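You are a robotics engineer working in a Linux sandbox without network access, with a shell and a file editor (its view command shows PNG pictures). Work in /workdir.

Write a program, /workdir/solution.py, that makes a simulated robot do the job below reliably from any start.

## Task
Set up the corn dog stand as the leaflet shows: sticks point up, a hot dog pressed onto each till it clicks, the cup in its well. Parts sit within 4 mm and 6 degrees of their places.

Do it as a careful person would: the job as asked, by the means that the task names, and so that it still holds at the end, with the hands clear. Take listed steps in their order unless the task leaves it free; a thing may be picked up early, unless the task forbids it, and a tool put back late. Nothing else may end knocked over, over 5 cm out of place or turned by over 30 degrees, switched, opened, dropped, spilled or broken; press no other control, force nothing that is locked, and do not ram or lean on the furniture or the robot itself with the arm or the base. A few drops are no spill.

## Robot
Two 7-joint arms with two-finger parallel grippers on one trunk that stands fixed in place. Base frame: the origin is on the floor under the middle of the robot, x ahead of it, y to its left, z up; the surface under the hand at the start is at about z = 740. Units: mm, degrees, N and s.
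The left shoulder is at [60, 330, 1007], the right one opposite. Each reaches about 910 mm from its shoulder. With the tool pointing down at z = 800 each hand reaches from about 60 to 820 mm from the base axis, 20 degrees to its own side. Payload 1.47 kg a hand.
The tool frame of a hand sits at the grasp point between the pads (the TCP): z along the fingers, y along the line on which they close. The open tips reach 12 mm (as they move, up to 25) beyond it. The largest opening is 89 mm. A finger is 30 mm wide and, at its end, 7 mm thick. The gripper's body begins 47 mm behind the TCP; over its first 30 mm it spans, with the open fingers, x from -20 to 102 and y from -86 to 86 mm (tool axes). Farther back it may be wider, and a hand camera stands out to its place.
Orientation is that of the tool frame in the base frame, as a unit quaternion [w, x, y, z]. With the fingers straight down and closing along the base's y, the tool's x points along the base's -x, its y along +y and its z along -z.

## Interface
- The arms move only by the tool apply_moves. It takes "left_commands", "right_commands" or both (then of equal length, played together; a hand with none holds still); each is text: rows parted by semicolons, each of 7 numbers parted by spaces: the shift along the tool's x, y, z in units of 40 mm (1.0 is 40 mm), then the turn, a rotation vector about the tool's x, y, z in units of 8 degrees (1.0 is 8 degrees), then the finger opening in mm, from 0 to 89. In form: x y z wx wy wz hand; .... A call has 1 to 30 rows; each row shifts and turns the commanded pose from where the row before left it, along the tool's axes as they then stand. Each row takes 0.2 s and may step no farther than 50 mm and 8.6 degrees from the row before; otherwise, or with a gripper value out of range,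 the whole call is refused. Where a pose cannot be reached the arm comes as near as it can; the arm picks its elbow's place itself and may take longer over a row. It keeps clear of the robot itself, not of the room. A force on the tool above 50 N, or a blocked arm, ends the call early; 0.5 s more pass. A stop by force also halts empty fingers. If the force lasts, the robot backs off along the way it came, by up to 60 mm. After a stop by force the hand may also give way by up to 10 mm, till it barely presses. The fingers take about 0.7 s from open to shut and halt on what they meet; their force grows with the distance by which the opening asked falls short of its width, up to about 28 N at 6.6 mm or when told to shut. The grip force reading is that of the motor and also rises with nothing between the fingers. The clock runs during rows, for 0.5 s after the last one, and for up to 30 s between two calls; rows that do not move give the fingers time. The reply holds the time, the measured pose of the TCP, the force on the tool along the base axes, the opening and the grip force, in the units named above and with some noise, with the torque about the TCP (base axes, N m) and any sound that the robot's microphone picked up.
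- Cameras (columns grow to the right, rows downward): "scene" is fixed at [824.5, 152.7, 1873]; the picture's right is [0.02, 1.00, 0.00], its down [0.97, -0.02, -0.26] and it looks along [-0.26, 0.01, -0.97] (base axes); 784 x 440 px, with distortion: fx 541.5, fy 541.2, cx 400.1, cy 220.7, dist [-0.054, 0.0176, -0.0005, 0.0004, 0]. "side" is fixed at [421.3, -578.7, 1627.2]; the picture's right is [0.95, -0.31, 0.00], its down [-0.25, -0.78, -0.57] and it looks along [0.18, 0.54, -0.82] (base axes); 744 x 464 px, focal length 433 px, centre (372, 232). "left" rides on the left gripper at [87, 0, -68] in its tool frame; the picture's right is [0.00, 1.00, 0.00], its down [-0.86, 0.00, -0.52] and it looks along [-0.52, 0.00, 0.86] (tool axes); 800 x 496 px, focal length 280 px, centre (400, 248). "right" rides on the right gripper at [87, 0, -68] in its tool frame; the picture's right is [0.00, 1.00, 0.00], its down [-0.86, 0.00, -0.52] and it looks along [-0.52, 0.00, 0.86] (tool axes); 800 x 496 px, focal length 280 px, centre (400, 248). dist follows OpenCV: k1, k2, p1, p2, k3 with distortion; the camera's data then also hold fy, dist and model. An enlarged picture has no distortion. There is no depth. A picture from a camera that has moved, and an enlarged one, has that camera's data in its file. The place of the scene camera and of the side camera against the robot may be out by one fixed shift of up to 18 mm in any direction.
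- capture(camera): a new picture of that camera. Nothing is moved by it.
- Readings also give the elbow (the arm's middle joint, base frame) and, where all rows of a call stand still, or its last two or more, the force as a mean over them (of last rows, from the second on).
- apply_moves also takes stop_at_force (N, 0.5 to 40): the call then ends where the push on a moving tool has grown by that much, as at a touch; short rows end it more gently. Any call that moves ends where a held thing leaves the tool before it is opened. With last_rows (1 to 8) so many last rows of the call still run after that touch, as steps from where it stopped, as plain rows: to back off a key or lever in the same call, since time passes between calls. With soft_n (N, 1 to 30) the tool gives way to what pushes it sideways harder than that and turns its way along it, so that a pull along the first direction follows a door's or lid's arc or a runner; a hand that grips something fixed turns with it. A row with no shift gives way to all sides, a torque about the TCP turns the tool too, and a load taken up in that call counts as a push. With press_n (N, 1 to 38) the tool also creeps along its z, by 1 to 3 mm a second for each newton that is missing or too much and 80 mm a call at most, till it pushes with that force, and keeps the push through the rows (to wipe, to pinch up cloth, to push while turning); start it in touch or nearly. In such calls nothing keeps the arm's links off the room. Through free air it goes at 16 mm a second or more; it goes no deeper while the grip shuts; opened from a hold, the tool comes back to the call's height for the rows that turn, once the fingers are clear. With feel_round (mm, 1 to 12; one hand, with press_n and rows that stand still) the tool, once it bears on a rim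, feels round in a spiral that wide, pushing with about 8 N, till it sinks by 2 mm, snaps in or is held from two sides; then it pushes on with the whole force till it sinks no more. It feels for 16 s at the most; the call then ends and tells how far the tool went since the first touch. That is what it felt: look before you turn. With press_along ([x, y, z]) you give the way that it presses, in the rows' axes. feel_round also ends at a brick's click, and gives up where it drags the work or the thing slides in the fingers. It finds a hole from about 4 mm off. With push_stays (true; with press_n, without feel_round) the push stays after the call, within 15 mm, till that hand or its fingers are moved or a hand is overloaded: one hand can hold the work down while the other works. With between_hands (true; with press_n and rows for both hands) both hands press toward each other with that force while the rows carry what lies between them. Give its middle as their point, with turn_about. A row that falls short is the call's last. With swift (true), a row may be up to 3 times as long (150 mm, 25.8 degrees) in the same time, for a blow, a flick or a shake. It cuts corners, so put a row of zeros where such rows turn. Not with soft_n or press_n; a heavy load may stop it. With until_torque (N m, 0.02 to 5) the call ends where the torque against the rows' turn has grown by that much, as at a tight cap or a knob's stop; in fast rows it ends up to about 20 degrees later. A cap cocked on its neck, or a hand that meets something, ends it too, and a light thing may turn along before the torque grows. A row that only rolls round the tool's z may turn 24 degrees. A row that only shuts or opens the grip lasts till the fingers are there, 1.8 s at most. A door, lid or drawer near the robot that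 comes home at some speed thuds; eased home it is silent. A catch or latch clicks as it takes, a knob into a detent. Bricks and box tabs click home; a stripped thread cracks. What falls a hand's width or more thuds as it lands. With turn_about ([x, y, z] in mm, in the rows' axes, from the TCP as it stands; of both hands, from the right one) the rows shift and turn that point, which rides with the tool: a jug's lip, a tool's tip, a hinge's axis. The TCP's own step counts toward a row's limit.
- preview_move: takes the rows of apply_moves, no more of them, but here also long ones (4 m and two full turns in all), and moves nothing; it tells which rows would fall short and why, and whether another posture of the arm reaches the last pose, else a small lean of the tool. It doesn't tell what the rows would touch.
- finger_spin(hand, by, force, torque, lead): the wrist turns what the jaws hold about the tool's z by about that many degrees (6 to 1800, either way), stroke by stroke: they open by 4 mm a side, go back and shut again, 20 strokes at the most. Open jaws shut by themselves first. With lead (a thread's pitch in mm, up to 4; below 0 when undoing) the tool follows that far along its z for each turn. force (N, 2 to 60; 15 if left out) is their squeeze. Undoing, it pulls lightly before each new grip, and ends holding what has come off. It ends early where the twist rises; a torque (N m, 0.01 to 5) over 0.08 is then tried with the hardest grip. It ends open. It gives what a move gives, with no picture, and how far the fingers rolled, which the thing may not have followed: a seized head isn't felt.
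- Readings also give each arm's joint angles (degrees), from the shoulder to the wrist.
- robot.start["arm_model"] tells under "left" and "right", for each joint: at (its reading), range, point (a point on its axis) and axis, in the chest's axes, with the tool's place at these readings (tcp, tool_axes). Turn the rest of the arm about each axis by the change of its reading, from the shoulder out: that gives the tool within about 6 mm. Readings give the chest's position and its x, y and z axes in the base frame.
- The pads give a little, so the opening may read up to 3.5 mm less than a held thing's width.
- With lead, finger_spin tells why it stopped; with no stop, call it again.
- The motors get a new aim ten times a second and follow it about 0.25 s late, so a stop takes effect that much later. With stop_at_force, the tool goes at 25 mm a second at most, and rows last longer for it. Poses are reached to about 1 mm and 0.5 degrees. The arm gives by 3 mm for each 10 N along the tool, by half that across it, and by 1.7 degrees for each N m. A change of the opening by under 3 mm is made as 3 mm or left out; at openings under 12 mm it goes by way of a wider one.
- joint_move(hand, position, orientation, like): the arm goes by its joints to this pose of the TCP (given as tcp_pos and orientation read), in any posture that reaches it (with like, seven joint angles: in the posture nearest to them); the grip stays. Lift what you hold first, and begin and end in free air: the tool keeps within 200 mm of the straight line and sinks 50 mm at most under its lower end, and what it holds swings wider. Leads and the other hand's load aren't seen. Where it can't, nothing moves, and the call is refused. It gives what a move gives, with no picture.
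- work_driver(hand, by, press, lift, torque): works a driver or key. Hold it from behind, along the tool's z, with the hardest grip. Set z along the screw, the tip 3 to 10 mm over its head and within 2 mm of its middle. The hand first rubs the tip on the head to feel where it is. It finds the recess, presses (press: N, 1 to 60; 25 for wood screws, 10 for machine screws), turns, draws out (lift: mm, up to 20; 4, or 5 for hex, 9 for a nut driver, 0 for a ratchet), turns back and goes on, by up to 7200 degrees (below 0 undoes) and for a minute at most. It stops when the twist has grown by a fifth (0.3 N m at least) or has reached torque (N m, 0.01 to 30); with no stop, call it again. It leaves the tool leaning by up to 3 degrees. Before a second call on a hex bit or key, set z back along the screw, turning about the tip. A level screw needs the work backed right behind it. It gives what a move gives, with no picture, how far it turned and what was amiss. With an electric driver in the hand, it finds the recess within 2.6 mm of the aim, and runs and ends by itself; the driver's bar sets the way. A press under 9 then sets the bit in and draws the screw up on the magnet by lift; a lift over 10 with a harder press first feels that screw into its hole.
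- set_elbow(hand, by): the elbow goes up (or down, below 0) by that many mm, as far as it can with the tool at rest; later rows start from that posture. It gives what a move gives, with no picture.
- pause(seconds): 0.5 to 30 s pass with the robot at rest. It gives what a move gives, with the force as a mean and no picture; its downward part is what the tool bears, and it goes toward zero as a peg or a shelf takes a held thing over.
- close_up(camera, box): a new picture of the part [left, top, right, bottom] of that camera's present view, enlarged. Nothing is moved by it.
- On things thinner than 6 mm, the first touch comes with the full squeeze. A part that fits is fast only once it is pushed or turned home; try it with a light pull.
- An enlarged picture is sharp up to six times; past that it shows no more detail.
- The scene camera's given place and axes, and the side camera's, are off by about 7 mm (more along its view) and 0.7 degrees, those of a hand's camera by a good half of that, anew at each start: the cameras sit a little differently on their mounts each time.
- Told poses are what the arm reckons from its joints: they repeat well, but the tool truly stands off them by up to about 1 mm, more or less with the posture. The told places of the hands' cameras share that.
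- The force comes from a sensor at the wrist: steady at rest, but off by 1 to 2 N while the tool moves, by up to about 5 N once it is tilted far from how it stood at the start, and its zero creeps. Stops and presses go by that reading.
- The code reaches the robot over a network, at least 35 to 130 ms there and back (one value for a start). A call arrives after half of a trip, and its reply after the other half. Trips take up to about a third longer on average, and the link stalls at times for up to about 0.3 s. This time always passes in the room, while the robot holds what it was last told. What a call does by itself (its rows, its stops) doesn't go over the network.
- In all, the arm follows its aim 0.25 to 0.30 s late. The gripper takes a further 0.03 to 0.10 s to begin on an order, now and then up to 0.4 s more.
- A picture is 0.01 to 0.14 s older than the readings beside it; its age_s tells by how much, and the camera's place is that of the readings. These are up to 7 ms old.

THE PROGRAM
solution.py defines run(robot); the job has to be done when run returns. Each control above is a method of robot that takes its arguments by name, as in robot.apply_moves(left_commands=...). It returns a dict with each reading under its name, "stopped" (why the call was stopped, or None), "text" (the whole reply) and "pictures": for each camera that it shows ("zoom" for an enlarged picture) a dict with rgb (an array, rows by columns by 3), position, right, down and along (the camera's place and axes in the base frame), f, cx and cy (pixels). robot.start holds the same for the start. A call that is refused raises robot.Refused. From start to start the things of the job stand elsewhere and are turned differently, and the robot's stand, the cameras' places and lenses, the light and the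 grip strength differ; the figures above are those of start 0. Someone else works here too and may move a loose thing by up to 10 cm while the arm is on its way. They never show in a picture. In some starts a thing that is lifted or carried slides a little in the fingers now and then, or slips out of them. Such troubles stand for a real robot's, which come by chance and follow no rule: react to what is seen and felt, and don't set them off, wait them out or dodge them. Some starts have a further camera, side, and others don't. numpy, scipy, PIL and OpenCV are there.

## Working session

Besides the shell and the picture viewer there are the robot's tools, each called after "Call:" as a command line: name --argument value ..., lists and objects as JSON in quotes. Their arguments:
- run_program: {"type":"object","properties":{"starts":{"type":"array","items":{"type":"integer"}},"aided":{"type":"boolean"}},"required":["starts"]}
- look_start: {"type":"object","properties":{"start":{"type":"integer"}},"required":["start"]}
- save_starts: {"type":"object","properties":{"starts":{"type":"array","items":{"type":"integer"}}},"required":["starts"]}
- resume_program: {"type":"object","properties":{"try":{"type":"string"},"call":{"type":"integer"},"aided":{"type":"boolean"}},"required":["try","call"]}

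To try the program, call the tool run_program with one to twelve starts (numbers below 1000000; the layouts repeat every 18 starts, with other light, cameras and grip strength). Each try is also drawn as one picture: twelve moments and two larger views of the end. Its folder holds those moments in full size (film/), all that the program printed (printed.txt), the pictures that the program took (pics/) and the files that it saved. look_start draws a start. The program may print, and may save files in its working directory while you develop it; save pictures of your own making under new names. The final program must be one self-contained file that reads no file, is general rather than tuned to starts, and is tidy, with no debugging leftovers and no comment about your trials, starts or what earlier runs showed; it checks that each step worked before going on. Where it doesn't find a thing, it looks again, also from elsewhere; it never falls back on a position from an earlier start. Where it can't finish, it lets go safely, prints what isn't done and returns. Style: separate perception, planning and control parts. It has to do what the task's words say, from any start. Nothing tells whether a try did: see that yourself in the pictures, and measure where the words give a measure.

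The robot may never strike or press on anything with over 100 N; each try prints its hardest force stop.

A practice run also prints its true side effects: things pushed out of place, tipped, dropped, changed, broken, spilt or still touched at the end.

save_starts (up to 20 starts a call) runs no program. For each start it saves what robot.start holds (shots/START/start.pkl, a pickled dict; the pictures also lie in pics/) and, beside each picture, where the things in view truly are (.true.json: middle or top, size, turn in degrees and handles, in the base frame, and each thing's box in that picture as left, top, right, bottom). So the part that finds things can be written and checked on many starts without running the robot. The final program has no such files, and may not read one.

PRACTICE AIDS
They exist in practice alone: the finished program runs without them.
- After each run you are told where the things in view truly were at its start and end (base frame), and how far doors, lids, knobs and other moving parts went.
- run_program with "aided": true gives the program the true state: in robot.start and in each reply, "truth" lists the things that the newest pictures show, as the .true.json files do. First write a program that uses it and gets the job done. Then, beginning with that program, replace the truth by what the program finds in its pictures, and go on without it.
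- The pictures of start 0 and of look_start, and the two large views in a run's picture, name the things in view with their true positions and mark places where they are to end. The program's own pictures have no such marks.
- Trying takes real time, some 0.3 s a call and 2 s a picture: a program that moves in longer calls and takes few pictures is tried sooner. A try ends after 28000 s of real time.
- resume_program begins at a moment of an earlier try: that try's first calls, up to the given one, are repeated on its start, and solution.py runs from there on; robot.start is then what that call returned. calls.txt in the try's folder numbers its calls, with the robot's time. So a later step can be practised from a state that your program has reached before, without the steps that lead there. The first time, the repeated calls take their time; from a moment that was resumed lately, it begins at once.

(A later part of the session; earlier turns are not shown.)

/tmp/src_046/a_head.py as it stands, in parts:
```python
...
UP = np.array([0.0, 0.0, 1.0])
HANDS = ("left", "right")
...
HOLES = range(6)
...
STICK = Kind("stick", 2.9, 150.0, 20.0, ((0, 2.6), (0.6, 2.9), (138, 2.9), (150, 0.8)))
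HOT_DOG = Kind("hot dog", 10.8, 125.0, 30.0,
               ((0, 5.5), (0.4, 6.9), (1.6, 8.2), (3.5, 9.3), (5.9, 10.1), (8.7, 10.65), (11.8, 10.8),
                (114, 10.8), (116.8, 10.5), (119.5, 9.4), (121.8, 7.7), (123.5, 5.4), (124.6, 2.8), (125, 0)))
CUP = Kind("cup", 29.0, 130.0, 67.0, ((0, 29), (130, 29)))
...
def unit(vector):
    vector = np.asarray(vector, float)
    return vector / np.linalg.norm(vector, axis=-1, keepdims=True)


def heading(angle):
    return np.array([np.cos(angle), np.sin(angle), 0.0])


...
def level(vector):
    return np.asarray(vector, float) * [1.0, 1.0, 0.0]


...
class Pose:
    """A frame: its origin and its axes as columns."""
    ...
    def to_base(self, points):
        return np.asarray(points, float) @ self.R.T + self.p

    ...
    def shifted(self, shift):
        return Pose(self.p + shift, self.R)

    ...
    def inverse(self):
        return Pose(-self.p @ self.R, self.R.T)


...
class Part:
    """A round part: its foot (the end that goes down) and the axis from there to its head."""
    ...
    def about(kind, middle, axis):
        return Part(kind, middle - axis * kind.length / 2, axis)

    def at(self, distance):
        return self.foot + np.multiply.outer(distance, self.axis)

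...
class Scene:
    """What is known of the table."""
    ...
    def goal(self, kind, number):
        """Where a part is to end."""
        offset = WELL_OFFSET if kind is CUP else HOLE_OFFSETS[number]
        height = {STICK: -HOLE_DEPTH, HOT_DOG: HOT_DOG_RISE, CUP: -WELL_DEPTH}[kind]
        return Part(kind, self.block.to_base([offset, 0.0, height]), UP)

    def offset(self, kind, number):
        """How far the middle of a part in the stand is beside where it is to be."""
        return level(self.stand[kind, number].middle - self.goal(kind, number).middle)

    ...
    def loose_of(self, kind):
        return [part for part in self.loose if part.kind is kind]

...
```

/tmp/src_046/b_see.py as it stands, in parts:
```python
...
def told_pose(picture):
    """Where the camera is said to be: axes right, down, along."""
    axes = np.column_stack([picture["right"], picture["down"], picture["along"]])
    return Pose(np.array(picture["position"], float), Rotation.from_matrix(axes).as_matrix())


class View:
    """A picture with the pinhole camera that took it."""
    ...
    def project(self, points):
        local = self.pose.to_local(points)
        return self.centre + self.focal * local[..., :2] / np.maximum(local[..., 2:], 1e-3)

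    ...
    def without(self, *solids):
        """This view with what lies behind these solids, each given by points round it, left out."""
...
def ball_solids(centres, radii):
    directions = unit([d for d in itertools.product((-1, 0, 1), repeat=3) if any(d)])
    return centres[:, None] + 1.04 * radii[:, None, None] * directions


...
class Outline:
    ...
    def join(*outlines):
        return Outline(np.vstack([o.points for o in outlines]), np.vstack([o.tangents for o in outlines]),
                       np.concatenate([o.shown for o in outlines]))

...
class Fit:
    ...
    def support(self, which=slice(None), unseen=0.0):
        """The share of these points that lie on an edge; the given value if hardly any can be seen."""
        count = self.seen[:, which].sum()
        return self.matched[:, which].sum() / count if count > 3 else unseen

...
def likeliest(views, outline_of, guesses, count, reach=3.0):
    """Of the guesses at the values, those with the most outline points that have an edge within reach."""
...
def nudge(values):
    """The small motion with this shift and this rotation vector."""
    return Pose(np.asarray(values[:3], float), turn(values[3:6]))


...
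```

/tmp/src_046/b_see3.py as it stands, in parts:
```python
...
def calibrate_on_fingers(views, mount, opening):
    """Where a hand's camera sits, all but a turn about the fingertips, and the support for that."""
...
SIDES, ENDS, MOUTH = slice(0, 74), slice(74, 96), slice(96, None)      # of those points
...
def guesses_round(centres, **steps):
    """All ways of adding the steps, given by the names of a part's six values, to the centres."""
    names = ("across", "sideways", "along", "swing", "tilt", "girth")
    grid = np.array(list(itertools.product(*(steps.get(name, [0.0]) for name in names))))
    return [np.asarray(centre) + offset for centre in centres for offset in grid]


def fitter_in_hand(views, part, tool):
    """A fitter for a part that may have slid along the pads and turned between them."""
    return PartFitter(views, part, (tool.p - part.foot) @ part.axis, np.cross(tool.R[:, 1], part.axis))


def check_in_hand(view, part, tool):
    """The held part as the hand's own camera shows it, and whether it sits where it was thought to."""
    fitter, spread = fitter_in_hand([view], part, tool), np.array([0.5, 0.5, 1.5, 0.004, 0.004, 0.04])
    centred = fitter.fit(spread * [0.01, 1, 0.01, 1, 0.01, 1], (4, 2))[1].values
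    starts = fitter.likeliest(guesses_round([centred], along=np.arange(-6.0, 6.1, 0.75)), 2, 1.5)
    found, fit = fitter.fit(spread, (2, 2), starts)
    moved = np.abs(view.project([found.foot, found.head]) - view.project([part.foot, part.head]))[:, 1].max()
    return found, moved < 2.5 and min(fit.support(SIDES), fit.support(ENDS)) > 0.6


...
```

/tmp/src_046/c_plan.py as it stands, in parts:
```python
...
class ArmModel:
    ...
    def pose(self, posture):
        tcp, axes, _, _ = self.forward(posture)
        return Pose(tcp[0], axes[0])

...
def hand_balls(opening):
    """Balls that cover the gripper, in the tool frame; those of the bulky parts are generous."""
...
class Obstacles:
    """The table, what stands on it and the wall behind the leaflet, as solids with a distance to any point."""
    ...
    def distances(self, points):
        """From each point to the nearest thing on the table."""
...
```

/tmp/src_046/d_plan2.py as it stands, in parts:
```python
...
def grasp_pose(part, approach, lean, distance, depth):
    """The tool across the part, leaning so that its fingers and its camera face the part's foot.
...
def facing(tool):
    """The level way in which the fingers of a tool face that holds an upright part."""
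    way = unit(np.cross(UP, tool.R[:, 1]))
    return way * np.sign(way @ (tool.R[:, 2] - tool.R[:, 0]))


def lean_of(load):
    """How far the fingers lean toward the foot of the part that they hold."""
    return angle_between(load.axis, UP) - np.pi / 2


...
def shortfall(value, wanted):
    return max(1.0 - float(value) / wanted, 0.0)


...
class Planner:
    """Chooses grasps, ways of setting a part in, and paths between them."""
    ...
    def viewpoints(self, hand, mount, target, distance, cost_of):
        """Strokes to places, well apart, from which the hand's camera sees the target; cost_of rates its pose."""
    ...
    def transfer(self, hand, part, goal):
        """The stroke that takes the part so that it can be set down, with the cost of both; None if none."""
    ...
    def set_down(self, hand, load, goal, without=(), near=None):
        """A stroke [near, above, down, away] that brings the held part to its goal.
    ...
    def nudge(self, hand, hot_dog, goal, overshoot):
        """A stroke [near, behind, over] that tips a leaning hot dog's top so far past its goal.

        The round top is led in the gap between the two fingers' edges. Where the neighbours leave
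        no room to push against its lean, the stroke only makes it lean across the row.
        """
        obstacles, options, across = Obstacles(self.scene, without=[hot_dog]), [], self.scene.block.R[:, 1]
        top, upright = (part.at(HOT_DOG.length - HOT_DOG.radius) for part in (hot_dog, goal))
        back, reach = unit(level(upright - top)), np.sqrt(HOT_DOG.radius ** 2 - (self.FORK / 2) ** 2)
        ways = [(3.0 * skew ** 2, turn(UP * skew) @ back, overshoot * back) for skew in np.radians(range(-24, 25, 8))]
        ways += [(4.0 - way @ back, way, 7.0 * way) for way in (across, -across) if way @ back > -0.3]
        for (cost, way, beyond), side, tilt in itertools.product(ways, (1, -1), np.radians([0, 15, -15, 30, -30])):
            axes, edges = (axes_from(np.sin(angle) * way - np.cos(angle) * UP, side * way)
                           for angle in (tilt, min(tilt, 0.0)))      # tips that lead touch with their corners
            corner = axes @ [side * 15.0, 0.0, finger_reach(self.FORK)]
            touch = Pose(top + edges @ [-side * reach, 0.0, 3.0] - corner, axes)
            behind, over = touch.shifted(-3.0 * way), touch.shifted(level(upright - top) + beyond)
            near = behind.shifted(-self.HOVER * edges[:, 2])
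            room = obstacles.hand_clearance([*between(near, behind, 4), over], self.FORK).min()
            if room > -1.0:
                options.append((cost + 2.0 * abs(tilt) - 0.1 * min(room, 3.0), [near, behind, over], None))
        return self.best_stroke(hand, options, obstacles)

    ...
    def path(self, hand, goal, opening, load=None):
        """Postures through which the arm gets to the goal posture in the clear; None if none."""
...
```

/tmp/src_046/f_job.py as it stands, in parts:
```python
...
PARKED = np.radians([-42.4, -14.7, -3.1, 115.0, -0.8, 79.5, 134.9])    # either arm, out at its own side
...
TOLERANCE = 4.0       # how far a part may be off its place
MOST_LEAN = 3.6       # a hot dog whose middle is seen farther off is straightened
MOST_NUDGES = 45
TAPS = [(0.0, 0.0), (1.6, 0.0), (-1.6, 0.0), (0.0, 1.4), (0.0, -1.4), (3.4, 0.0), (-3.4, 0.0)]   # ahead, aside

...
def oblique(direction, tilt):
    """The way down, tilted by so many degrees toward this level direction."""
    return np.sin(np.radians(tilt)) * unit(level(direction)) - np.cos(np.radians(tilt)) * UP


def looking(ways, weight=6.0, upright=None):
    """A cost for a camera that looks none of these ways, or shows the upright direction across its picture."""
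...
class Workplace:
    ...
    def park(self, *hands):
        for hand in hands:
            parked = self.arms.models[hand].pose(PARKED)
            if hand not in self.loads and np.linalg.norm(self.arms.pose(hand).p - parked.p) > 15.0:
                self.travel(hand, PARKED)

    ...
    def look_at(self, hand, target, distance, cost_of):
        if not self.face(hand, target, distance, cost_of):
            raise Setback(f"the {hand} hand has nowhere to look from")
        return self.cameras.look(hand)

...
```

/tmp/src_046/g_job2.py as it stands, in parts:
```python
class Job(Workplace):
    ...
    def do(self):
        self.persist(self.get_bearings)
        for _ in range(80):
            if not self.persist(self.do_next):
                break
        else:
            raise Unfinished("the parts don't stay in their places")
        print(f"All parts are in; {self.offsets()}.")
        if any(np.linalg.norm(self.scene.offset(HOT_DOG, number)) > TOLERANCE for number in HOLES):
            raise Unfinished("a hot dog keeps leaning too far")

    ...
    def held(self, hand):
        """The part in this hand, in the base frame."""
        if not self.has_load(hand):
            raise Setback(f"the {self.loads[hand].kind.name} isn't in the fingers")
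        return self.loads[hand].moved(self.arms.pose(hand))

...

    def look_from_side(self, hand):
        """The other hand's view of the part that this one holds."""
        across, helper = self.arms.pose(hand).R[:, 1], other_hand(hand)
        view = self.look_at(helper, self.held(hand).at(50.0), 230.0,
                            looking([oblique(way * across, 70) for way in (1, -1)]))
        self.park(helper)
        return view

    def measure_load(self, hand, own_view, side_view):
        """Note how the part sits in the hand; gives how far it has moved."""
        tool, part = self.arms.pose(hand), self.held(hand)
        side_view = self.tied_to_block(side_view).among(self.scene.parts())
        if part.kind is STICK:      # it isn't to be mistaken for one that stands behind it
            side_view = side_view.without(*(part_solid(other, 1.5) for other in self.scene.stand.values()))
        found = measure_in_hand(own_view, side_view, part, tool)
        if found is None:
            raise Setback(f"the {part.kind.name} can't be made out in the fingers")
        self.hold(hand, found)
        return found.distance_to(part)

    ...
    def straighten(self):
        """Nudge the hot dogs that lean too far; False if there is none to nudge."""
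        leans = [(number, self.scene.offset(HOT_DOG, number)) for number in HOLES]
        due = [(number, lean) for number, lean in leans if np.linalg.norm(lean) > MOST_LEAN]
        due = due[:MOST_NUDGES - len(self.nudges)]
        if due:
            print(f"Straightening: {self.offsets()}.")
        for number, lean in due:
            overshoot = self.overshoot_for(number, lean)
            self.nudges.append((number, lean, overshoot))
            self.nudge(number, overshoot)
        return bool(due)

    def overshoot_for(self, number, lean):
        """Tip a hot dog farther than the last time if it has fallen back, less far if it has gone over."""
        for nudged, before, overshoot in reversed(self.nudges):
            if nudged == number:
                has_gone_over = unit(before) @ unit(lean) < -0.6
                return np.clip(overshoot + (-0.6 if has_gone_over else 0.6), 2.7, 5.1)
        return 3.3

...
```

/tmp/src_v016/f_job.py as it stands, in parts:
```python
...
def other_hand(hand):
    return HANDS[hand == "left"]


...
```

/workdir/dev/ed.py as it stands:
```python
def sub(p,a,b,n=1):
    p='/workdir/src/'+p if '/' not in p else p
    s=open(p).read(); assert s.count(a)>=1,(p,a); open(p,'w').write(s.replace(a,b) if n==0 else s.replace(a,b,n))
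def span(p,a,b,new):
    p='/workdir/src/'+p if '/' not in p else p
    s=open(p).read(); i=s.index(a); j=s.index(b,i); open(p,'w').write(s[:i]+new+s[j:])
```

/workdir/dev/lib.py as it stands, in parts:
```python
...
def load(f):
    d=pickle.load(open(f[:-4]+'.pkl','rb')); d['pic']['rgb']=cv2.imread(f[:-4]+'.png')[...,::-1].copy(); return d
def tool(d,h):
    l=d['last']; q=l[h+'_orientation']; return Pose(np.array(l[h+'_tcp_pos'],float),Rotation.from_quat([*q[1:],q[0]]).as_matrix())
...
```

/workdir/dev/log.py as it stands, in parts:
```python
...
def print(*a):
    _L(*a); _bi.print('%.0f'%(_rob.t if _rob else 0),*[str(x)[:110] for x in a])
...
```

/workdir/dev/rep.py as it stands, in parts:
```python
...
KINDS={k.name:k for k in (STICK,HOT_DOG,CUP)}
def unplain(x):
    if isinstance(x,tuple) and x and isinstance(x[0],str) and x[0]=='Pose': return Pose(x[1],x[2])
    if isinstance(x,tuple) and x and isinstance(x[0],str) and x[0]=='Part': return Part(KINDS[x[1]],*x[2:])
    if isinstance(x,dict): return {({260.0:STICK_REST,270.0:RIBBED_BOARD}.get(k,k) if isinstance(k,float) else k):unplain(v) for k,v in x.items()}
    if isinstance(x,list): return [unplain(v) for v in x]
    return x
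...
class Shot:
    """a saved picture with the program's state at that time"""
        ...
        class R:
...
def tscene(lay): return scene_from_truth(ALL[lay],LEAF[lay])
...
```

View /tmp/m.png

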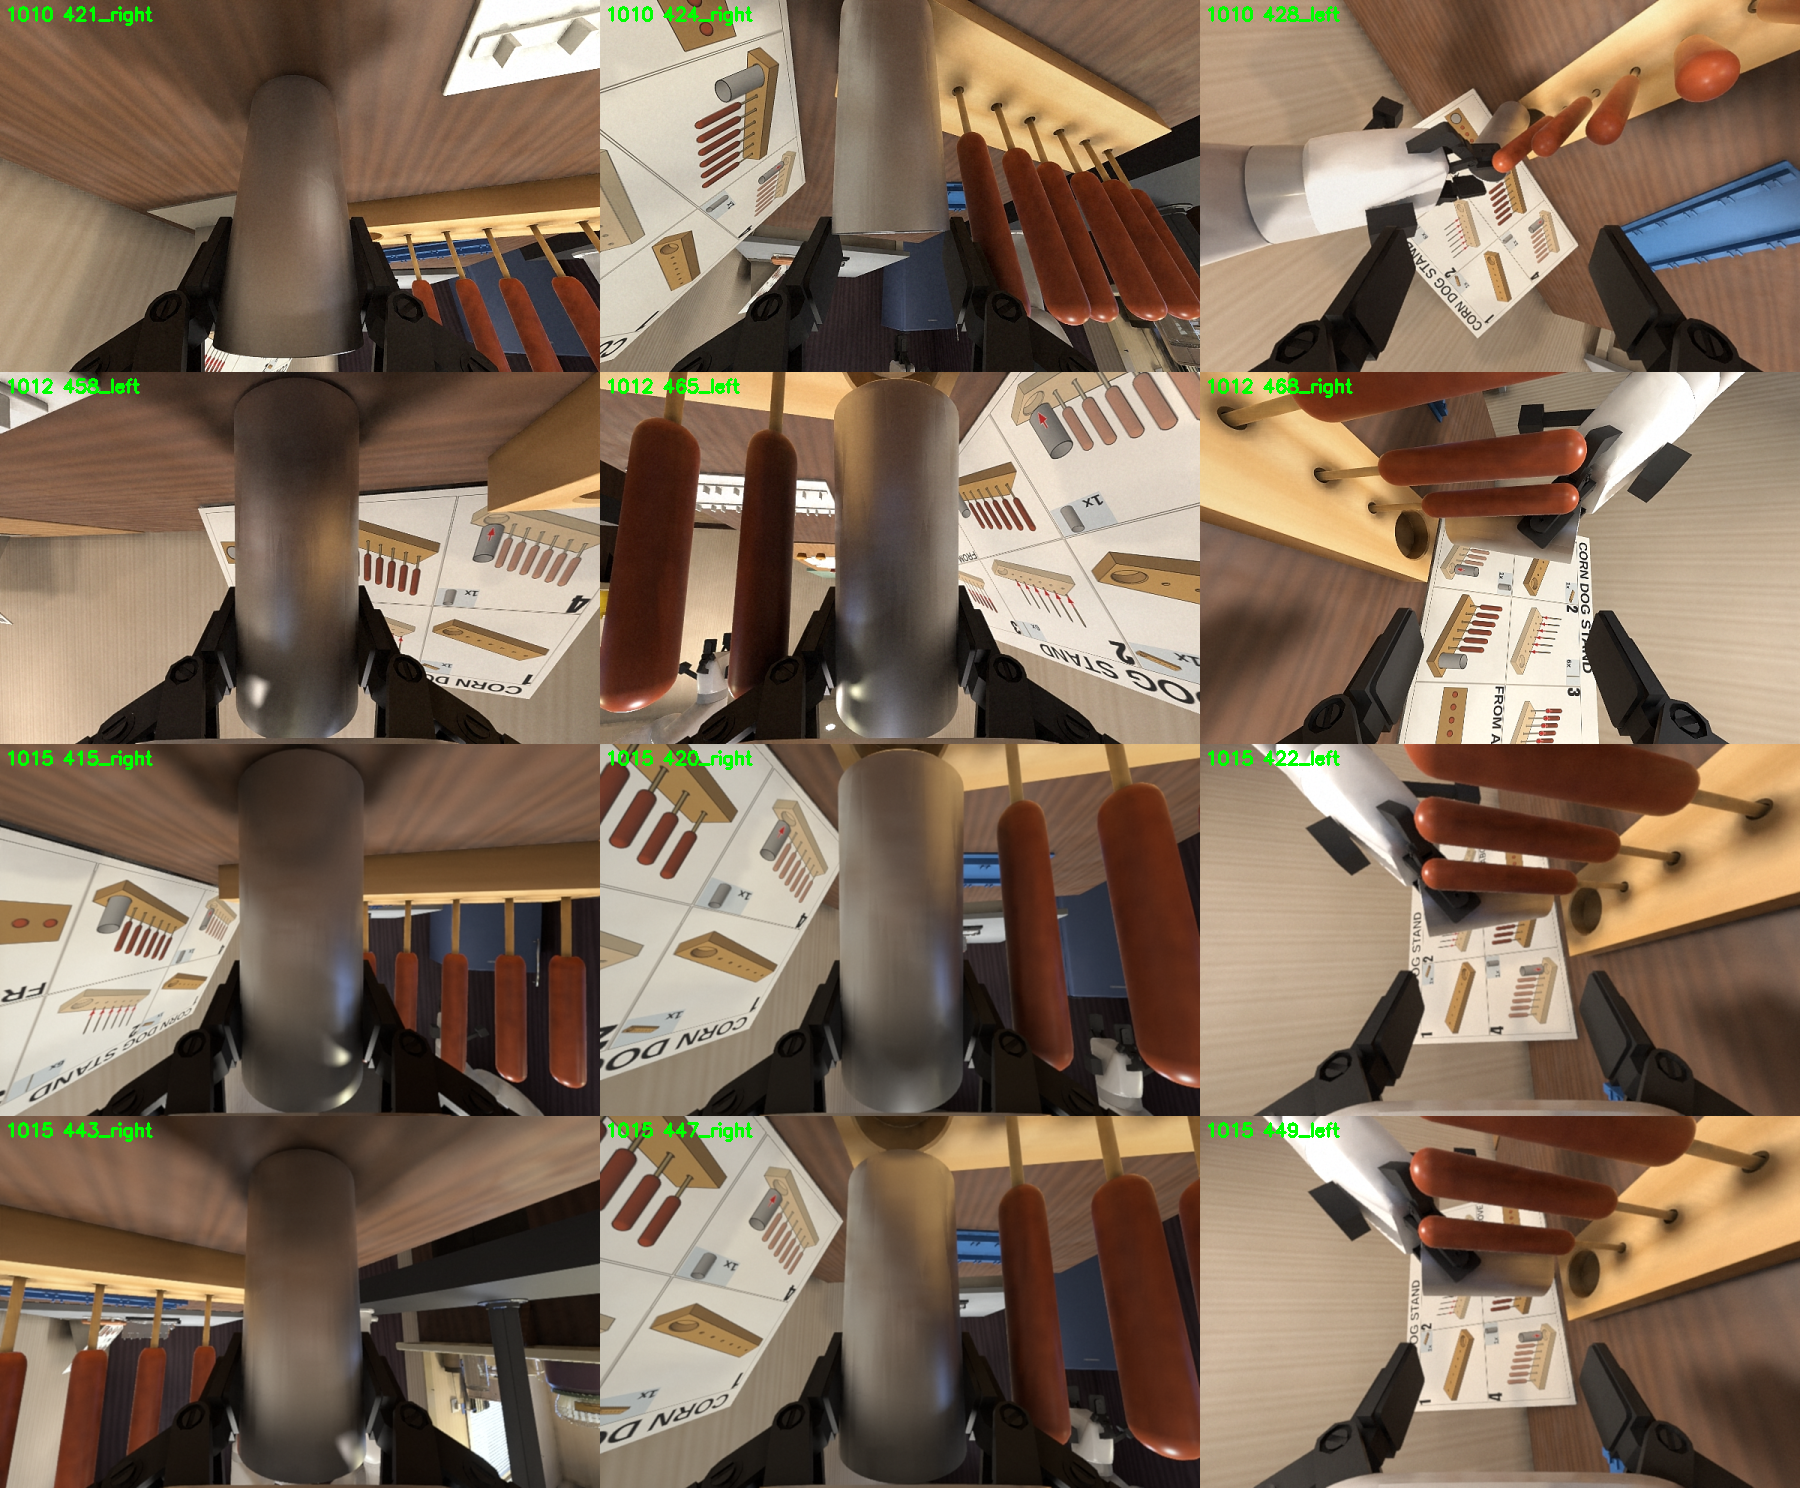

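```bash
cd /workdir; sed -n '/^def fitter_in_hand/,/^def check_in_hand/p' src/b_see*.py; sed -n '/^class Fit/,/^def /p' src/b_see*.py | head -120; grep -n "^def told_pose" -A6 src/*.py | cut -d- -f3-; grep -n "^SIDES\|^ENDS\|^MOUTH" src/*.py; cat > /tmp/n2.py <<'EOF'
exec(open('/workdir/dev/rep.py').read())
s=Shot('045_start130',123); rng=np.random.default_rng(int(sys.argv[1]))
for lay in eval(sys.argv[1]):
    pass
EOF
cat > /tmp/n2.py <<'EOF'
exec(open('/workdir/dev/rep.py').read())
s=Shot('045_start130',123); rng=np.random.default_rng(1)
for lay in eval(sys.argv[1]):
    sc=tscene(lay); sc.loose=sc.loose_of(CUP); row=[]; t=time.time()
    for ang in (0,12,25,40,140,155,168,180,192,205,335,348):
        sc.stand={(k,n):sc.goal(k,n) for k in (STICK,HOT_DOG) for n in HOLES}
        n0=int(rng.integers(1,5))
        for n in HOLES:
            v=sc.block.R@heading(np.radians(ang) if n==n0 else rng.uniform(0,6.28))*(4.5 if n==n0 else 3.5); g=sc.goal(HOT_DOG,n); sc.stand[HOT_DOG,n]=Part.about(HOT_DOG,g.middle+v,unit(UP+v/135))
        pl=Planner(sc,s.arms.models,lambda h:PARKED); hd,g=sc.stand[HOT_DOG,n0],sc.goal(HOT_DOG,n0)
        st=pl.nudge('right',hd,g,3.3); h='r'
        if st is None or st.cost>3:
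            o=pl.nudge('left',hd,g,3.3)
            if o and (st is None or o.cost+1.5<st.cost): st=o;h='l'
        if not st: row.append('NONE'); continue
        way=unit(level(st.poses[2].R[:,0])); back=-unit(sc.offset(HOT_DOG,n0)); sk=np.degrees(np.arccos(abs(way@back))); tl=np.degrees(np.arcsin(st.poses[2].R[:,2]@back/max(abs(way@back),.3)))
        row.append('%d:%s%s'%(ang,h,'TURN' if sk>30 else 's%.0ft%.0f'%(sk,tl)))
    print(lay,' '.join(row),'%.0fs'%(time.time()-t),flush=True)
EOF
(OMP_NUM_THREADS=1 timeout 280 python /tmp/n2.py 0,1,2 > /tmp/o0 2>&1 &  OMP_NUM_THREADS=1 timeout 280 python /tmp/n2.py 3,4,10 > /tmp/o1 2>&1; wait); cat /tmp/o0 /tmp/o1
```

```text
def fitter_in_hand(views, part, tool):
    """A fitter for a part that may have slid along the pads and turned between them."""
    return PartFitter(views, part, (tool.p - part.foot) @ part.axis, np.cross(tool.R[:, 1], part.axis))


def check_in_hand(view, part, tool):
class Fit:
    values: np.ndarray
    seen: np.ndarray        # for each view and each point of the outline: could it be seen
    matched: np.ndarray     # and does an edge run through it

    def support(self, which=slice(None), unseen=0.0):
        """The share of these points that lie on an edge; the given value if hardly any can be seen."""
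        count = self.seen[:, which].sum()
        return self.matched[:, which].sum() / count if count > 3 else unseen

    def merit(self):
        return 2 * self.matched.sum() - self.seen.sum()


def fit_outline(views, outline_of, spread, reaches, start=None):
src/b_see.py:6:def told_pose(picture):
    """Where the camera is said to be: axes right, down, along."""
    axes = np.column_stack([picture["right"], picture["down"], picture["along"]])
    return Pose(np.array(picture["position"], float), Rotation.from_matrix(axes).as_matrix())


class View:
src/b_see3.py:96:SIDES, ENDS, MOUTH = slice(0, 74), slice(74, 96), slice(96, None)      # of those points
0 0:rs0t-30 12:rs0t-30 25:rs8t-30 40:rs0t-15 140:rs16t-15 155:rs24t-15 168:rs24t-30 180:rTURN 192:ls24t-15 205:rTURN 335:rs8t-30 348:rs8t-30 3s
1 0:ls0t-30 12:ls8t-30 25:ls8t-15 40:rs16t-30 140:ls8t-15 155:rs24t-30 168:ls24t-15 180:rTURN 192:rTURN 205:ls16t0 335:rs24t30 348:ls8t-30 4s
/tmp/n2.py:16: RuntimeWarning: invalid value encountered in arccos
  way=unit(level(st.poses[2].R[:,0])); back=-unit(sc.offset(HOT_DOG,n0)); sk=np.degrees(np.arccos(abs(way@back))); tl=np.degrees(np.arcsin(st.poses[2].R[:,2]@back/max(abs(way@back),.3)))
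2 0:rs8t-30 12:rs8t-30 25:rs24t-15 40:rs8t0 140:rs16t0 155:rs24t0 168:rs8t-30 180:rsnant-30 192:rs0t-30 205:rs24t0 335:rs16t-15 348:rs0t-30 3s
3 0:rs24t-30 12:rs0t-30 25:rs24t0 40:rs8t0 140:rs16t0 155:rs8t-30 168:rs8t-30 180:rs0t-30 192:rs0t-30 205:rs24t-15 335:rs24t0 348:ls8t-30 3s
/tmp/n2.py:16: RuntimeWarning: invalid value encountered in arccos
  way=unit(level(st.poses[2].R[:,0])); back=-unit(sc.offset(HOT_DOG,n0)); sk=np.degrees(np.arccos(abs(way@back))); tl=np.degrees(np.arcsin(st.poses[2].R[:,2]@back/max(abs(way@back),.3)))
4 0:rs0t-30 12:rs8t-30 25:rs8t-15 40:rs8t-30 140:rs16t0 155:ls24t0 168:rs24t-15 180:rTURN 192:ls8t-30 205:rs16t0 335:rsnant-30 348:rs8t-30 3s
10 0:rs0t-30 12:rsnant-30 25:rsnant-30 40:rs8t0 140:rs8t-15 155:rs24t0 168:rs16t-30 180:rs16t-30 192:rs16t-30 205:rs16t0 335:rs16t-15 348:rs0t-30 3s
```

```bash
cd /workdir; cat > /tmp/n3.py <<'EOF'
exec(open('/workdir/dev/rep.py').read())
import re
rows=[]
for run in sys.argv[1:]:
    L=open(f'runs/{run}/log.txt').read().split('\n'); pend=[]; 
    def after(i):
        for l in L[i:]:
            m=re.search(r'PIC (\d+)_',l)
            if m: 
                d=pickle.load(open(glob.glob(f'runs/{run}/{m.group(1)}_*.pkl')[0],'rb')); sc=unplain(d['scene']); sc['stand']={(KINDS[k],n):v for (k,n),v in sc['stand'].items()}
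                w,x,y,z=d['last'][d['camera']+'_orientation'] if d['camera'] in HANDS else (1,0,0,0)
                return Scene(**sc),Rotation.from_quat([x,y,z,w]).as_matrix(),d['camera']
        return None,None,None
    for i,l in enumerate(L):
        if l.startswith('== NUDGE'):
            n,o=int(l.split()[2]),float(l.split()[3]); sc,R,h=after(i); b=sc.offset(HOT_DOG,n); back=-unit(b); way=unit(level(R[:,0])); way*=np.sign(way@back)
            sk=np.degrees(np.arctan2(np.cross(back,way)[2],back@way)); tl=np.degrees(np.arcsin(R[:,2]@way))
            mv=[x for x in L[i+1:i+10] if ' nudge<' in x or ' dab<' in x]; P=[np.array(x.split('[')[1].split(']')[0].split(),float) for x in mv[:2]]
            pend.append((n,o,b,sk,tl,h,P[1]-P[0]))
        if l.startswith('stand') and pend:
            sc=after(i)[0]
            if sc is None: break
            for j,(n,o,b,sk,tl,h,d) in enumerate(pend):
                a=sc.offset(HOT_DOG,n); u=unit(b); rows.append((round(tl/15)*15,round(abs(sk)),run[-3:],h[0],o,np.linalg.norm(b),a@u,np.cross(u,a)[2]*(np.sign(sk) if abs(sk)>3 else 1),np.linalg.norm(a),len(pend)-j-1,-d@u))
            pend=[]
for r in sorted(rows): print('t%3d s%2d %s %s o%.1f %.1f -> al %4.1f side %4.1f |%.1f| later %d  rest %.1f'%r)
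EOF
OMP_NUM_THREADS=1 python /tmp/n3.py 045_start126 045_start128 045_start130
```

```text
t-30 s 0 126 r o2.4 4.0 -> al  4.3 side -0.4 |4.4| later 5  rest 0.5
t-30 s 0 128 r o2.7 4.1 -> al  4.3 side -0.6 |4.3| later 1  rest 1.4
t-30 s 0 130 r o2.4 4.7 -> al  4.4 side -1.5 |4.7| later 1  rest 0.8
t-30 s 0 130 r o2.7 4.7 -> al -0.5 side -0.0 |0.5| later 0  rest 0.7
t-30 s 0 130 r o3.3 3.5 -> al -0.5 side -0.7 |0.8| later 0  rest 1.0
t-30 s 1 126 r o2.7 4.4 -> al  2.9 side  2.9 |4.1| later 2  rest 1.5
t-30 s 1 128 r o2.4 4.1 -> al  3.9 side  0.9 |4.1| later 3  rest 1.0
t-30 s 1 128 r o3.3 3.9 -> al  4.3 side  1.8 |4.7| later 2  rest 1.2
t-30 s 1 130 l o2.4 4.6 -> al -2.0 side  0.3 |2.1| later 0  rest 0.3
t-30 s 1 130 r o2.7 4.3 -> al  3.3 side  2.8 |4.3| later 1  rest 1.0
t-30 s 1 130 r o3.3 3.4 -> al -0.4 side  0.0 |0.4| later 1  rest 1.2
t-30 s 1 130 r o3.3 3.8 -> al  3.2 side  3.2 |4.5| later 2  rest 0.9
t-30 s 2 126 r o2.4 3.9 -> al -0.8 side  1.3 |1.5| later 0  rest 1.0
t-30 s 2 126 r o2.7 3.6 -> al -1.5 side  1.9 |2.5| later 2  rest 1.1
t-30 s 8 130 r o2.4 4.7 -> al  3.9 side  1.9 |4.3| later 2  rest 1.5
t-30 s 8 130 r o3.3 3.3 -> al  1.1 side  3.3 |3.5| later 0  rest 1.2
t-30 s 9 130 r o3.0 3.9 -> al  0.2 side  3.2 |3.3| later 0  rest 1.6
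t-30 s15 130 r o3.0 4.3 -> al  2.2 side  2.6 |3.4| later 0  rest 1.1
t-30 s16 128 r o3.0 4.3 -> al  3.9 side  0.0 |3.9| later 2  rest 1.2
t-30 s25 126 l o2.4 3.7 -> al -1.1 side -0.2 |1.1| later 1  rest 1.2
t-15 s 0 126 r o2.7 5.3 -> al  3.1 side  2.5 |4.0| later 1  rest 1.1
t-15 s 0 130 r o3.0 4.8 -> al  2.4 side -2.9 |3.8| later 1  rest 1.5
t-15 s 1 126 r o2.4 4.7 -> al  5.2 side  1.1 |5.3| later 4  rest 0.6
t-15 s 1 126 r o2.4 4.9 -> al  2.0 side  3.4 |3.9| later 2  rest 1.1
t-15 s 1 130 r o3.3 4.5 -> al -0.3 side -1.7 |1.7| later 0  rest 1.3
t-15 s 6 126 r o2.4 4.4 -> al -0.8 side  1.0 |1.3| later 1  rest 1.8
t-15 s 8 130 r o2.4 4.5 -> al  4.2 side -2.0 |4.6| later 3  rest 1.6
t-15 s15 126 r o2.1 3.2 -> al  2.5 side -2.7 |3.7| later 1  rest -0.3
t-15 s15 130 r o2.7 4.6 -> al  3.4 side  3.3 |4.8| later 2  rest 1.7
t-15 s16 128 r o3.0 3.5 -> al  3.7 side  0.3 |3.7| later 1  rest 1.0
t-15 s16 130 r o3.3 4.1 -> al -1.4 side  0.9 |1.7| later 1  rest 0.8
t-15 s23 126 l o2.7 3.9 -> al  2.9 side -1.3 |3.1| later 0  rest 2.2
t-15 s24 126 l o3.0 3.1 -> al -1.5 side -1.7 |2.3| later 0  rest 1.0
t-15 s24 128 r o3.3 4.7 -> al -2.0 side -0.6 |2.1| later 2  rest 1.4
t  0 s 0 128 r o2.4 3.3 -> al  3.2 side  0.1 |3.2| later 1  rest 0.9
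t  0 s 0 128 r o2.4 3.3 -> al -1.4 side  0.3 |1.5| later 0  rest 0.7
t  0 s 0 128 r o2.4 3.7 -> al -1.9 side -0.5 |2.0| later 4  rest 1.0
t  0 s 0 128 r o2.4 4.1 -> al  3.7 side  0.4 |3.8| later 4  rest 0.6
t  0 s 0 128 r o2.4 4.6 -> al -2.2 side -1.1 |2.5| later 1  rest 1.7
t  0 s 0 128 r o2.7 3.8 -> al -2.8 side -0.4 |2.9| later 2  rest 0.6
t  0 s 0 128 r o2.7 3.9 -> al -0.6 side  0.1 |0.7| later 1  rest 0.6
t  0 s 0 128 r o3.0 3.6 -> al  2.4 side -2.4 |3.4| later 2  rest 0.5
t  0 s 0 128 r o3.3 3.3 -> al -2.8 side -0.3 |2.8| later 2  rest 1.1
t  0 s 0 128 r o3.3 3.4 -> al -2.7 side -2.0 |3.3| later 1  rest 1.4
t  0 s 0 130 r o2.1 3.3 -> al -1.6 side  0.2 |1.6| later 1  rest 1.6
t  0 s 0 130 r o2.4 3.2 -> al -1.2 side  2.5 |2.8| later 3  rest 1.0
t  0 s 0 130 r o2.7 3.9 -> al -1.7 side -2.7 |3.2| later 2  rest 1.5
t  0 s 1 126 r o2.4 4.4 -> al -2.3 side -1.4 |2.7| later 3  rest 1.7
t  0 s 1 128 r o1.8 3.1 -> al  2.3 side -3.0 |3.8| later 0  rest 1.2
t  0 s 1 128 r o1.8 3.3 -> al -1.9 side  1.8 |2.6| later 1  rest 1.1
t  0 s 1 128 r o2.1 3.0 -> al -2.5 side  1.8 |3.1| later 0  rest 1.2
t  0 s 1 128 r o2.1 3.3 -> al -3.2 side  1.0 |3.3| later 3  rest 1.2
t  0 s 1 128 r o2.1 4.3 -> al  0.6 side -1.9 |2.0| later 0  rest 0.8
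t  0 s 1 128 r o2.4 4.2 -> al  2.9 side -2.1 |3.5| later 2  rest 0.8
t  0 s 1 128 r o2.7 3.2 -> al  2.1 side -2.8 |3.5| later 0  rest 1.3
t  0 s 1 128 r o2.7 3.5 -> al  3.1 side  0.3 |3.1| later 0  rest 0.4
t  0 s 1 128 r o3.0 3.1 -> al  3.0 side -0.5 |3.1| later 1  rest 0.9
t  0 s 1 128 r o3.3 3.1 -> al  3.3 side -0.4 |3.4| later 1  rest 0.3
t  0 s 1 130 r o2.1 3.4 -> al  4.9 side -0.2 |4.9| later 4  rest 1.4
t  0 s 1 130 r o2.4 4.4 -> al -1.9 side  0.2 |1.9| later 4  rest 1.2
t  0 s 1 130 r o2.4 4.9 -> al -1.4 side  0.7 |1.6| later 1  rest 1.7
t  0 s 2 128 r o1.8 3.3 -> al -1.3 side -1.9 |2.3| later 2  rest 0.4
t  0 s 7 126 r o3.0 4.1 -> al -2.0 side  0.3 |2.1| later 3  rest 0.6
t  0 s 8 126 r o3.0 4.0 -> al -1.5 side -3.3 |3.6| later 2  rest 1.0
t  0 s17 128 r o2.1 3.8 -> al  2.5 side  2.1 |3.3| later 0  rest 1.3
t  0 s17 128 r o2.4 4.2 -> al -0.7 side  1.3 |1.5| later 3  rest 1.1
t  0 s17 128 r o2.4 5.2 -> al -1.7 side -0.7 |1.9| later 0  rest 1.3
t  0 s17 130 r o2.4 3.9 -> al  3.0 side  2.5 |3.9| later 3  rest 1.3
t  0 s24 128 r o3.3 3.0 -> al -2.8 side -0.3 |2.8| later 0  rest 0.7
t  0 s25 128 r o3.0 3.1 -> al -2.0 side -0.9 |2.2| later 0  rest 1.3
t 15 s 8 126 l o2.1 3.2 -> al -0.5 side -1.0 |1.1| later 0  rest 1.5
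t 30 s25 130 r o2.1 3.1 -> al -1.7 side -0.5 |1.8| later 0  rest 1.0
```

```bash
cd /workdir; cat > /tmp/k1.py <<'EOF'
exec(open('/workdir/dev/rep.py').read())
def pic(run,n):
    d=json.load(open(f'runs/046_start{run}/pics/{n}.json')); d['rgb']=cv2.imread(f'runs/046_start{run}/pics/{n}.png')[...,::-1].copy(); return d
s=Shot('045_start130',1); told=s.cameras.mounts['left']; I=Pose(np.zeros(3),np.eye(3))
def tview(run,n,mount,w):
    d=pic(run,n); tool=told_pose(d)@told.inverse(); c,r=hand_balls(w)
    return View(d,tool@mount).without(*ball_solids(tool.to_base(c),r+0.5)),tool
for run,hand,a,b in (('1010','right',421,424),('1012','left',458,465),('1012','left',496,503),('1015','right',415,420),('1015','right',443,447),('1015','right',470,474)):
    names=sorted(f[-13:-4].lstrip('/') for f in glob.glob(f'runs/046_start{run}/pics/*_{hand}.png')); names=[os.path.basename(f)[:-4] for f in sorted(glob.glob(f'runs/046_start{run}/pics/*_{hand}.png'))][1:5]
    vs=[View(pic(run,n),told_pose(pic(run,n))) for n in names]; m,sup=calibrate_on_fingers(vs,told,88.6)
    v1,t1=tview(run,f'{a}_{hand}',m,58.); v2,t2=tview(run,f'{b}_{hand}',m,58.)
    lean=np.arcsin(-t1.R[2,2]); c0=Part(CUP,np.zeros(3),UP); load=c0.moved(grasp_pose(c0,heading(0),lean,102,2.0).inverse())
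    out=[]
    for v,t in ((v1,t1),(v2,t2)):
        part=load.moved(t); fitter, spread = fitter_in_hand([v], part, t), np.array([0.5, 0.5, 1.5, 0.004, 0.004, 0.04])
        centred = fitter.fit(spread * [0.01, 1, 0.01, 1, 0.01, 1], (4, 2))[1].values
        starts = fitter.likeliest(guesses_round([centred], along=np.arange(-6.0, 6.1, 0.75)), 2, 1.5)
        found, fit = fitter.fit(spread, (2, 2), starts)
        moved = np.abs(v.project([found.foot, found.head]) - v.project([part.foot, part.head]))[:, 1].max()
        S,M=fit.seen,fit.matched
        out.append('moved %.1f %s v%s'%(moved,' '.join('%d/%d'%(M[:,w].sum(),S[:,w].sum()) for w in (SIDES,slice(74,85),slice(85,96))),fit.values*[1,1,1,57,57,100])); load=found.moved(t.inverse())
    print(run,a,'sup %.2f lean %.0f'%(sup,np.degrees(lean)),' || '.join(out))
EOF
OMP_NUM_THREADS=1 python /tmp/k1.py; grep -h "check_in_hand cup" runs/0[234]*/log.txt | grep -v "^$" | wc -l; for f in runs/02[5-9]*/log.txt runs/03[0]*/log.txt runs/045_start12*/log.txt; do grep -A3 "bring_near right\|bring_near left" $f | grep "check_in_hand cup" | sed 's/.*err//' | cut -c1-100; done | sed 's/  */ /g' | head -40
```

```text
1010 421 sup 1.00 lean 60 moved 11.7 44/48 11/11 5/10 v[-0.3  0.   2.8 -0.   0.1  0.2] || moved 13.0 23/48 0/11 2/6 v[-0.   0.1  3.   0.  -0.1  1.3]
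1012 458 sup 1.00 lean 30 moved 3.1 49/52 8/10 4/6 v[ 0.3  0.   1.   0.3  0.  -0.1] || moved 5.1 51/52 11/11 2/6 v[ 0.2 -0.1  1.8  0.   0.1 -0. ]
1012 496 sup 1.00 lean 40 moved 5.7 50/50 11/11 6/8 v[ 0.1 -0.2  1.9  0.1  0.1 -0.7] || moved 1.1 48/51 11/11 3/7 v[ 0.2 -0.  -0.2 -0.1  0.1  0.2]
1015 415 sup 0.98 lean 30 moved 4.1 45/52 10/11 1/6 v[ 0.1 -0.1  1.4 -0.   0.   0.1] || moved 0.1 50/52 10/11 1/7 v[ 0.  -0.   0.  -0.   0.  -0.1]
1015 443 sup 0.98 lean 40 moved 0.5 48/52 5/11 9/9 v[-0.  -0.  -0.2  0.1  0.   0.1] || moved 5.4 47/48 10/11 1/7 v[ 0.1  0.1  1.8 -0.1  0.   0.4]
1015 470 sup 0.98 lean 40 moved 8.7 46/51 10/11 2/6 v[ 0.2 -0.2  2.9 -0.1 -0.1 -0.7] || moved 0.5 49/52 10/11 1/6 v[-0.  -0.1  0.2  0.   0.   0. ]
149
 . check_in_hand cup mid [ 596.6 -240.6 895.6] ax [-0. -0. 57.] g1.01 | True 48/48 11/11 5/
 . check_in_hand cup mid [607.6 220.6 895.9] ax [ 0. 0. 57.] g1.01 | False 47/47 10/11 3/6 
 . check_in_hand cup mid [760. -92.7 890.2] ax [-0. -0. 57.] g1.00 | False 42/48 11/11 4/11
 . check_in_hand cup mid [667.8 -81.4 895.7] ax [ 0. -0. 57.] g1.01 | True 47/48 11/11 5/10 
 . check_in_hand cup mid [ 398.2 -164.1 896.2] ax [-0. -0. 57.] g1.00 | True 46/48 9/11 6/1
 . check_in_hand cup mid [786.3 115. 897.4] ax [ 2. -10. 56.] g1.00 | False 46/48 11/11 3
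 . check_in_hand cup mid [410.9 99.5 895.7] ax [-0. -0. 57.] g1.00 | True 46/48 11/11 4/11 
 . check_in_hand cup mid [746. 47.4 898.4] ax [ 0. -0. 57.] g1.00 | False 47/48 11/11 3/6 
 [ 0.4 -0.5 1.7] tilt 0 | True 45/48 10/11 5/10 0/0 v[ 0.3 0. -0.1 -0. -0. 0.3] 
 [-0.9 -1. 1.8] tilt 1 | True 48/54 9/11 1/5 0/0 v[ 0.2 -0.2 0.1 0.1 -0.1 -0.2] 
 [0. 1.3 0.3] tilt 0 | False 44/48 11/11 6/11 0/0 v[ 0.4 -0.1 -0.7 0. -0.1 0.4] 
 [ 0.1 -0.9 1.5] tilt 1 | False 45/50 10/11 5/11 0/0 v[ 0.2 0. -1.2 -0.1 -0.1 0.2] 
 [-0.2 -0.6 -0.5] tilt 40 | True 52/54 4/4 11/11 54/54 v[ 0.1 0.1 0.2 -0. 0. -0.1] 
 . check_in_hand cup mid [ 595.8 -240.7 896.1] ax [ 0. 0. 57.] g1.01 | True 48/48 11/11 5/
 . check_in_hand cup mid [608.9 220.9 895.9] ax [-0. 0. 57.] g1.00 | True 48/48 11/11 8/11 
 . check_in_hand cup mid [ 445.7 -257. 896.3] ax [ 0. -0. 57.] g1.02 | True 40/46 11/11 1/
 [-0.1 1.7 1.3] tilt 0 | False 46/48 11/11 4/10 0/0 v[ 0.4 -0. 1. -0. -0.1 0.8] 
 [ 0.6 -1.3 1.8] tilt 0 | False 46/47 10/11 6/11 0/0 v[ 0.4 0.1 -1.1 -0. -0.1 0.5] 
 [0.3 1. 2.3] tilt 0 | True 50/50 11/11 4/11 0/0 v[ 0.3 0. 0. -0.1 -0.1 0.2] 
 [ 1.2 -0.5 3.5] tilt 0 | True 49/50 11/11 3/10 0/0 v[ 0. -0. -0.3 -0.1 -0. 0.3] 
 [-0.8 -1. 1. ] tilt 10 | True 45/50 9/11 7/7 0/0 v[ 0.2 -0. -0.1 0. 0. 0.2] 
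 [-0.3 1.7 0.9] tilt 0 | False 48/49 3/11 8/8 0/0 v[ 0.2 -0.1 -1.9 0.1 0.1 0.5] 
 [-0.2 1. 0.3] tilt 0 | True 42/48 11/11 9/11 0/0 v[ 0.1 -0. 0.1 -0.1 -0.1 0.4] 
```

```bash
cd /workdir; cat > /tmp/e6.py <<'EOF'
exec(open('/workdir/dev/ed.py').read())
sub('b_see3.py','''    return found, moved < 2.5 and min(fit.support(SIDES), fit.support(ENDS)) > 0.6
''','''    most_moved, on_sides, on_ends = (9.0, 0.75, 0.45) if part.kind is CUP else (2.5, 0.6, 0.6)     # its rim is faint
    return found, moved < most_moved and fit.support(SIDES) > on_sides and fit.support(ENDS) > on_ends
''')
span('g_job2.py','    def look_from_side(self, hand):','    def measure_load','''    def look_from_side(self, hand):
        """The other hand's view of the part that this one holds, past the hot dogs on the stand."""
        across, helper, target = self.arms.pose(hand).R[:, 1], other_hand(hand), self.held(hand).at(50.0)
        row = Obstacles(Scene(loose=[part for part in self.scene.stand.values() if part.kind is HOT_DOG]))
        sideways = looking([oblique(way * across, 70) for way in (1, -1)])

        def cost_of(camera):
            line_of_sight = np.linspace(target, camera.p, 14)
            return sideways(camera) + 8.0 * shortfall(min(row.distances(line_of_sight).min(), 28.0), 28.0)

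        view = self.look_at(helper, target, 230.0, cost_of)
        self.park(helper)
        return view

''')
sub('g_job2.py','shortfall(min(row.distances(line_of_sight).min(), 28.0), 28.0)','shortfall(row.distances(line_of_sight).min(), 28.0)')
sub('d_plan2.py','''            behind, over = touch.shifted(-3.0 * way), touch.shifted(level(upright - top) + beyond)
''','''            slack = 1.6 * (tilt < 0.0)      # slanting edges lead the top less far than they go
            behind, over = touch.shifted(-3.0 * way), touch.shifted(level(upright - top) + beyond + slack * way)
''')
sub('d_plan2.py','cost + 2.0 * abs(tilt) - 0.1','cost + 3.5 * abs(tilt) - 0.1')
sub('d_plan2.py','ways += [(4.0 - way @ back,','ways += [(5.0 - way @ back,')
sub('g_job2.py','return np.clip(overshoot + (-0.6 if has_gone_over else 0.6), 2.7, 5.1)\n        return 3.3','return np.clip(overshoot + (-0.5 if has_gone_over else 0.5), 2.3, 3.8)\n        return 2.8')
sub('f_job.py','''MOST_LEAN = 3.6       # a hot dog whose middle is seen farther off is straightened
MOST_NUDGES = 45
''','''MOST_NUDGES = 90
''')
sub('g_job2.py','for _ in range(80):','for _ in range(40 + MOST_NUDGES):')
sub('g_job2.py','''        """Nudge the hot dogs that lean too far; False if there is none to nudge."""
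''','''        """Nudge the hot dogs that lean too far; False if there is none to nudge.

        Each nudge shakes the other hot dogs a little, so the margin that is asked for shrinks as nudges add up.
        """
        limit = TOLERANCE - np.interp(len(self.nudges), [12, 30], [0.4, 0.15])
''')
sub('g_job2.py','np.linalg.norm(lean) > MOST_LEAN]','np.linalg.norm(lean) > limit]')
EOF
python /tmp/e6.py; cat > /tmp/c4.py <<'EOF'
exec(open('/workdir/dev/rep.py').read())
s=Shot('045_start130',123)
for lay in eval(sys.argv[1]):
    sc=tscene(lay); t=time.time(); cup=sc.loose_of(CUP)[0]; sc.loose=[cup]
    sc.stand={(k,n):sc.goal(k,n) for k in (STICK,HOT_DOG) for n in HOLES}
    post={h:PARKED for h in HANDS}; pl=Planner(sc,s.arms.models,lambda h:post[h]); goal=sc.goal(CUP,0)
    sts={h:pl.transfer(h,cup,goal) for h in HANDS}; hand=min((h for h in HANDS if sts[h]),key=lambda h:sts[h].cost+1.5*(h=='left')); st=sts[hand]
    sc.loose=[]; d=pl.set_down(hand,st.load,goal); post[hand]=d.posture; tool=d.poses[0]
    across,helper,target=tool.R[:,1],other_hand(hand),st.load.moved(tool).at(50.)
    row = Obstacles(Scene(loose=[part for part in sc.stand.values() if part.kind is HOT_DOG])); sideways = looking([oblique(way * across, 70) for way in (1, -1)]); out=''
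    for w in (0,8.):
        t=time.time(); cost_of=lambda camera: sideways(camera) + w * shortfall(row.distances(np.linspace(target, camera.p, 14)).min(), 28.0)
        v=next(pl.viewpoints(helper,s.cameras.mounts[helper],target,230.,cost_of),None)
        if not v: out+=' NONE'; continue
        c=v.poses[0]@s.cameras.mounts[helper]; r=unit(target-c.p)
        out+=' | gap %.0f offacross %.0f down %.0f facing %.2f %.1fs'%(row.distances(np.linspace(target, c.p, 14)).min(),np.degrees(np.arccos(abs(r@across))),np.degrees(np.arcsin(-r[2])),r@facing(tool),time.time()-t)
    print(lay,hand,'L%.0f'%np.degrees(lean_of(st.load)),out,flush=True)
EOF
(OMP_NUM_THREADS=1 timeout 280 python /tmp/c4.py 0,2,4,6,8,10,12,14,16 > /tmp/o0 2>&1 &  OMP_NUM_THREADS=1 timeout 280 python /tmp/c4.py 1,3,5,7,9,11,13,15,17 > /tmp/o1 2>&1; wait); cat /tmp/o0 /tmp/o1; ls runs/046_start1010/pics/*scene.png
```

```text
0 right L40  | gap 5 offacross 30 down 28 facing -0.19 0.2s | gap 24 offacross 35 down 16 facing -0.51 0.2s
2 right L60  | gap -0 offacross 44 down 34 facing -0.42 0.2s | gap 51 offacross 48 down 16 facing -0.69 0.2s
4 left L30  | gap 10 offacross 26 down 16 facing -0.34 0.2s | gap 28 offacross 43 down 16 facing -0.63 0.2s
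6 right L60  | gap 45 offacross 20 down 19 facing -0.05 0.3s | gap 45 offacross 20 down 19 facing -0.05 0.3s
8 right L60  | gap 51 offacross 20 down 19 facing 0.05 0.3s | gap 51 offacross 20 down 19 facing 0.05 0.3s
10 right L60  | gap 24 offacross 22 down 19 facing 0.18 0.4s | gap 29 offacross 28 down 22 facing 0.28 0.3s
12 left L60  | gap 39 offacross 21 down 19 facing -0.13 0.3s | gap 39 offacross 21 down 19 facing -0.13 0.3s
14 right L50  | gap 47 offacross 20 down 19 facing -0.08 0.2s | gap 47 offacross 20 down 19 facing -0.08 0.2s
16 left L60  | gap 47 offacross 20 down 19 facing 0.10 0.2s | gap 47 offacross 20 down 19 facing 0.10 0.2s
1 right L60  | gap 47 offacross 13 down 10 facing 0.15 0.2s | gap 47 offacross 13 down 10 facing 0.15 0.2s
3 right L60  | gap 51 offacross 12 down 10 facing -0.12 0.3s | gap 51 offacross 12 down 10 facing -0.12 0.3s
5 right L60  | gap 51 offacross 16 down 16 facing -0.06 0.4s | gap 51 offacross 16 down 16 facing -0.06 0.4s
7 right L40  | gap 16 offacross 28 down 16 facing -0.37 0.3s | gap 34 offacross 45 down 16 facing -0.65 0.2s
9 right L20  | gap 48 offacross 24 down 16 facing 0.30 0.3s | gap 48 offacross 24 down 16 facing 0.30 0.3s
11 right L60  | gap 38 offacross 19 down 19 facing 0.02 0.3s | gap 38 offacross 19 down 19 facing 0.02 0.3s
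13 right L60  | gap 51 offacross 10 down 10 facing 0.02 0.3s | gap 51 offacross 10 down 10 facing 0.02 0.3s
15 left L60  | gap 43 offacross 10 down 10 facing -0.04 0.3s | gap 43 offacross 10 down 10 facing -0.04 0.2s
17 right L60  | gap 48 offacross 17 down 10 facing -0.24 0.3s | gap 48 offacross 17 down 10 facing -0.24 0.3s
runs/046_start1010/pics/000_scene.png
runs/046_start1010/pics/005_scene.png
runs/046_start1010/pics/052_scene.png
runs/046_start1010/pics/054_scene.png
runs/046_start1010/pics/107_scene.png
runs/046_start1010/pics/440_scene.png
```

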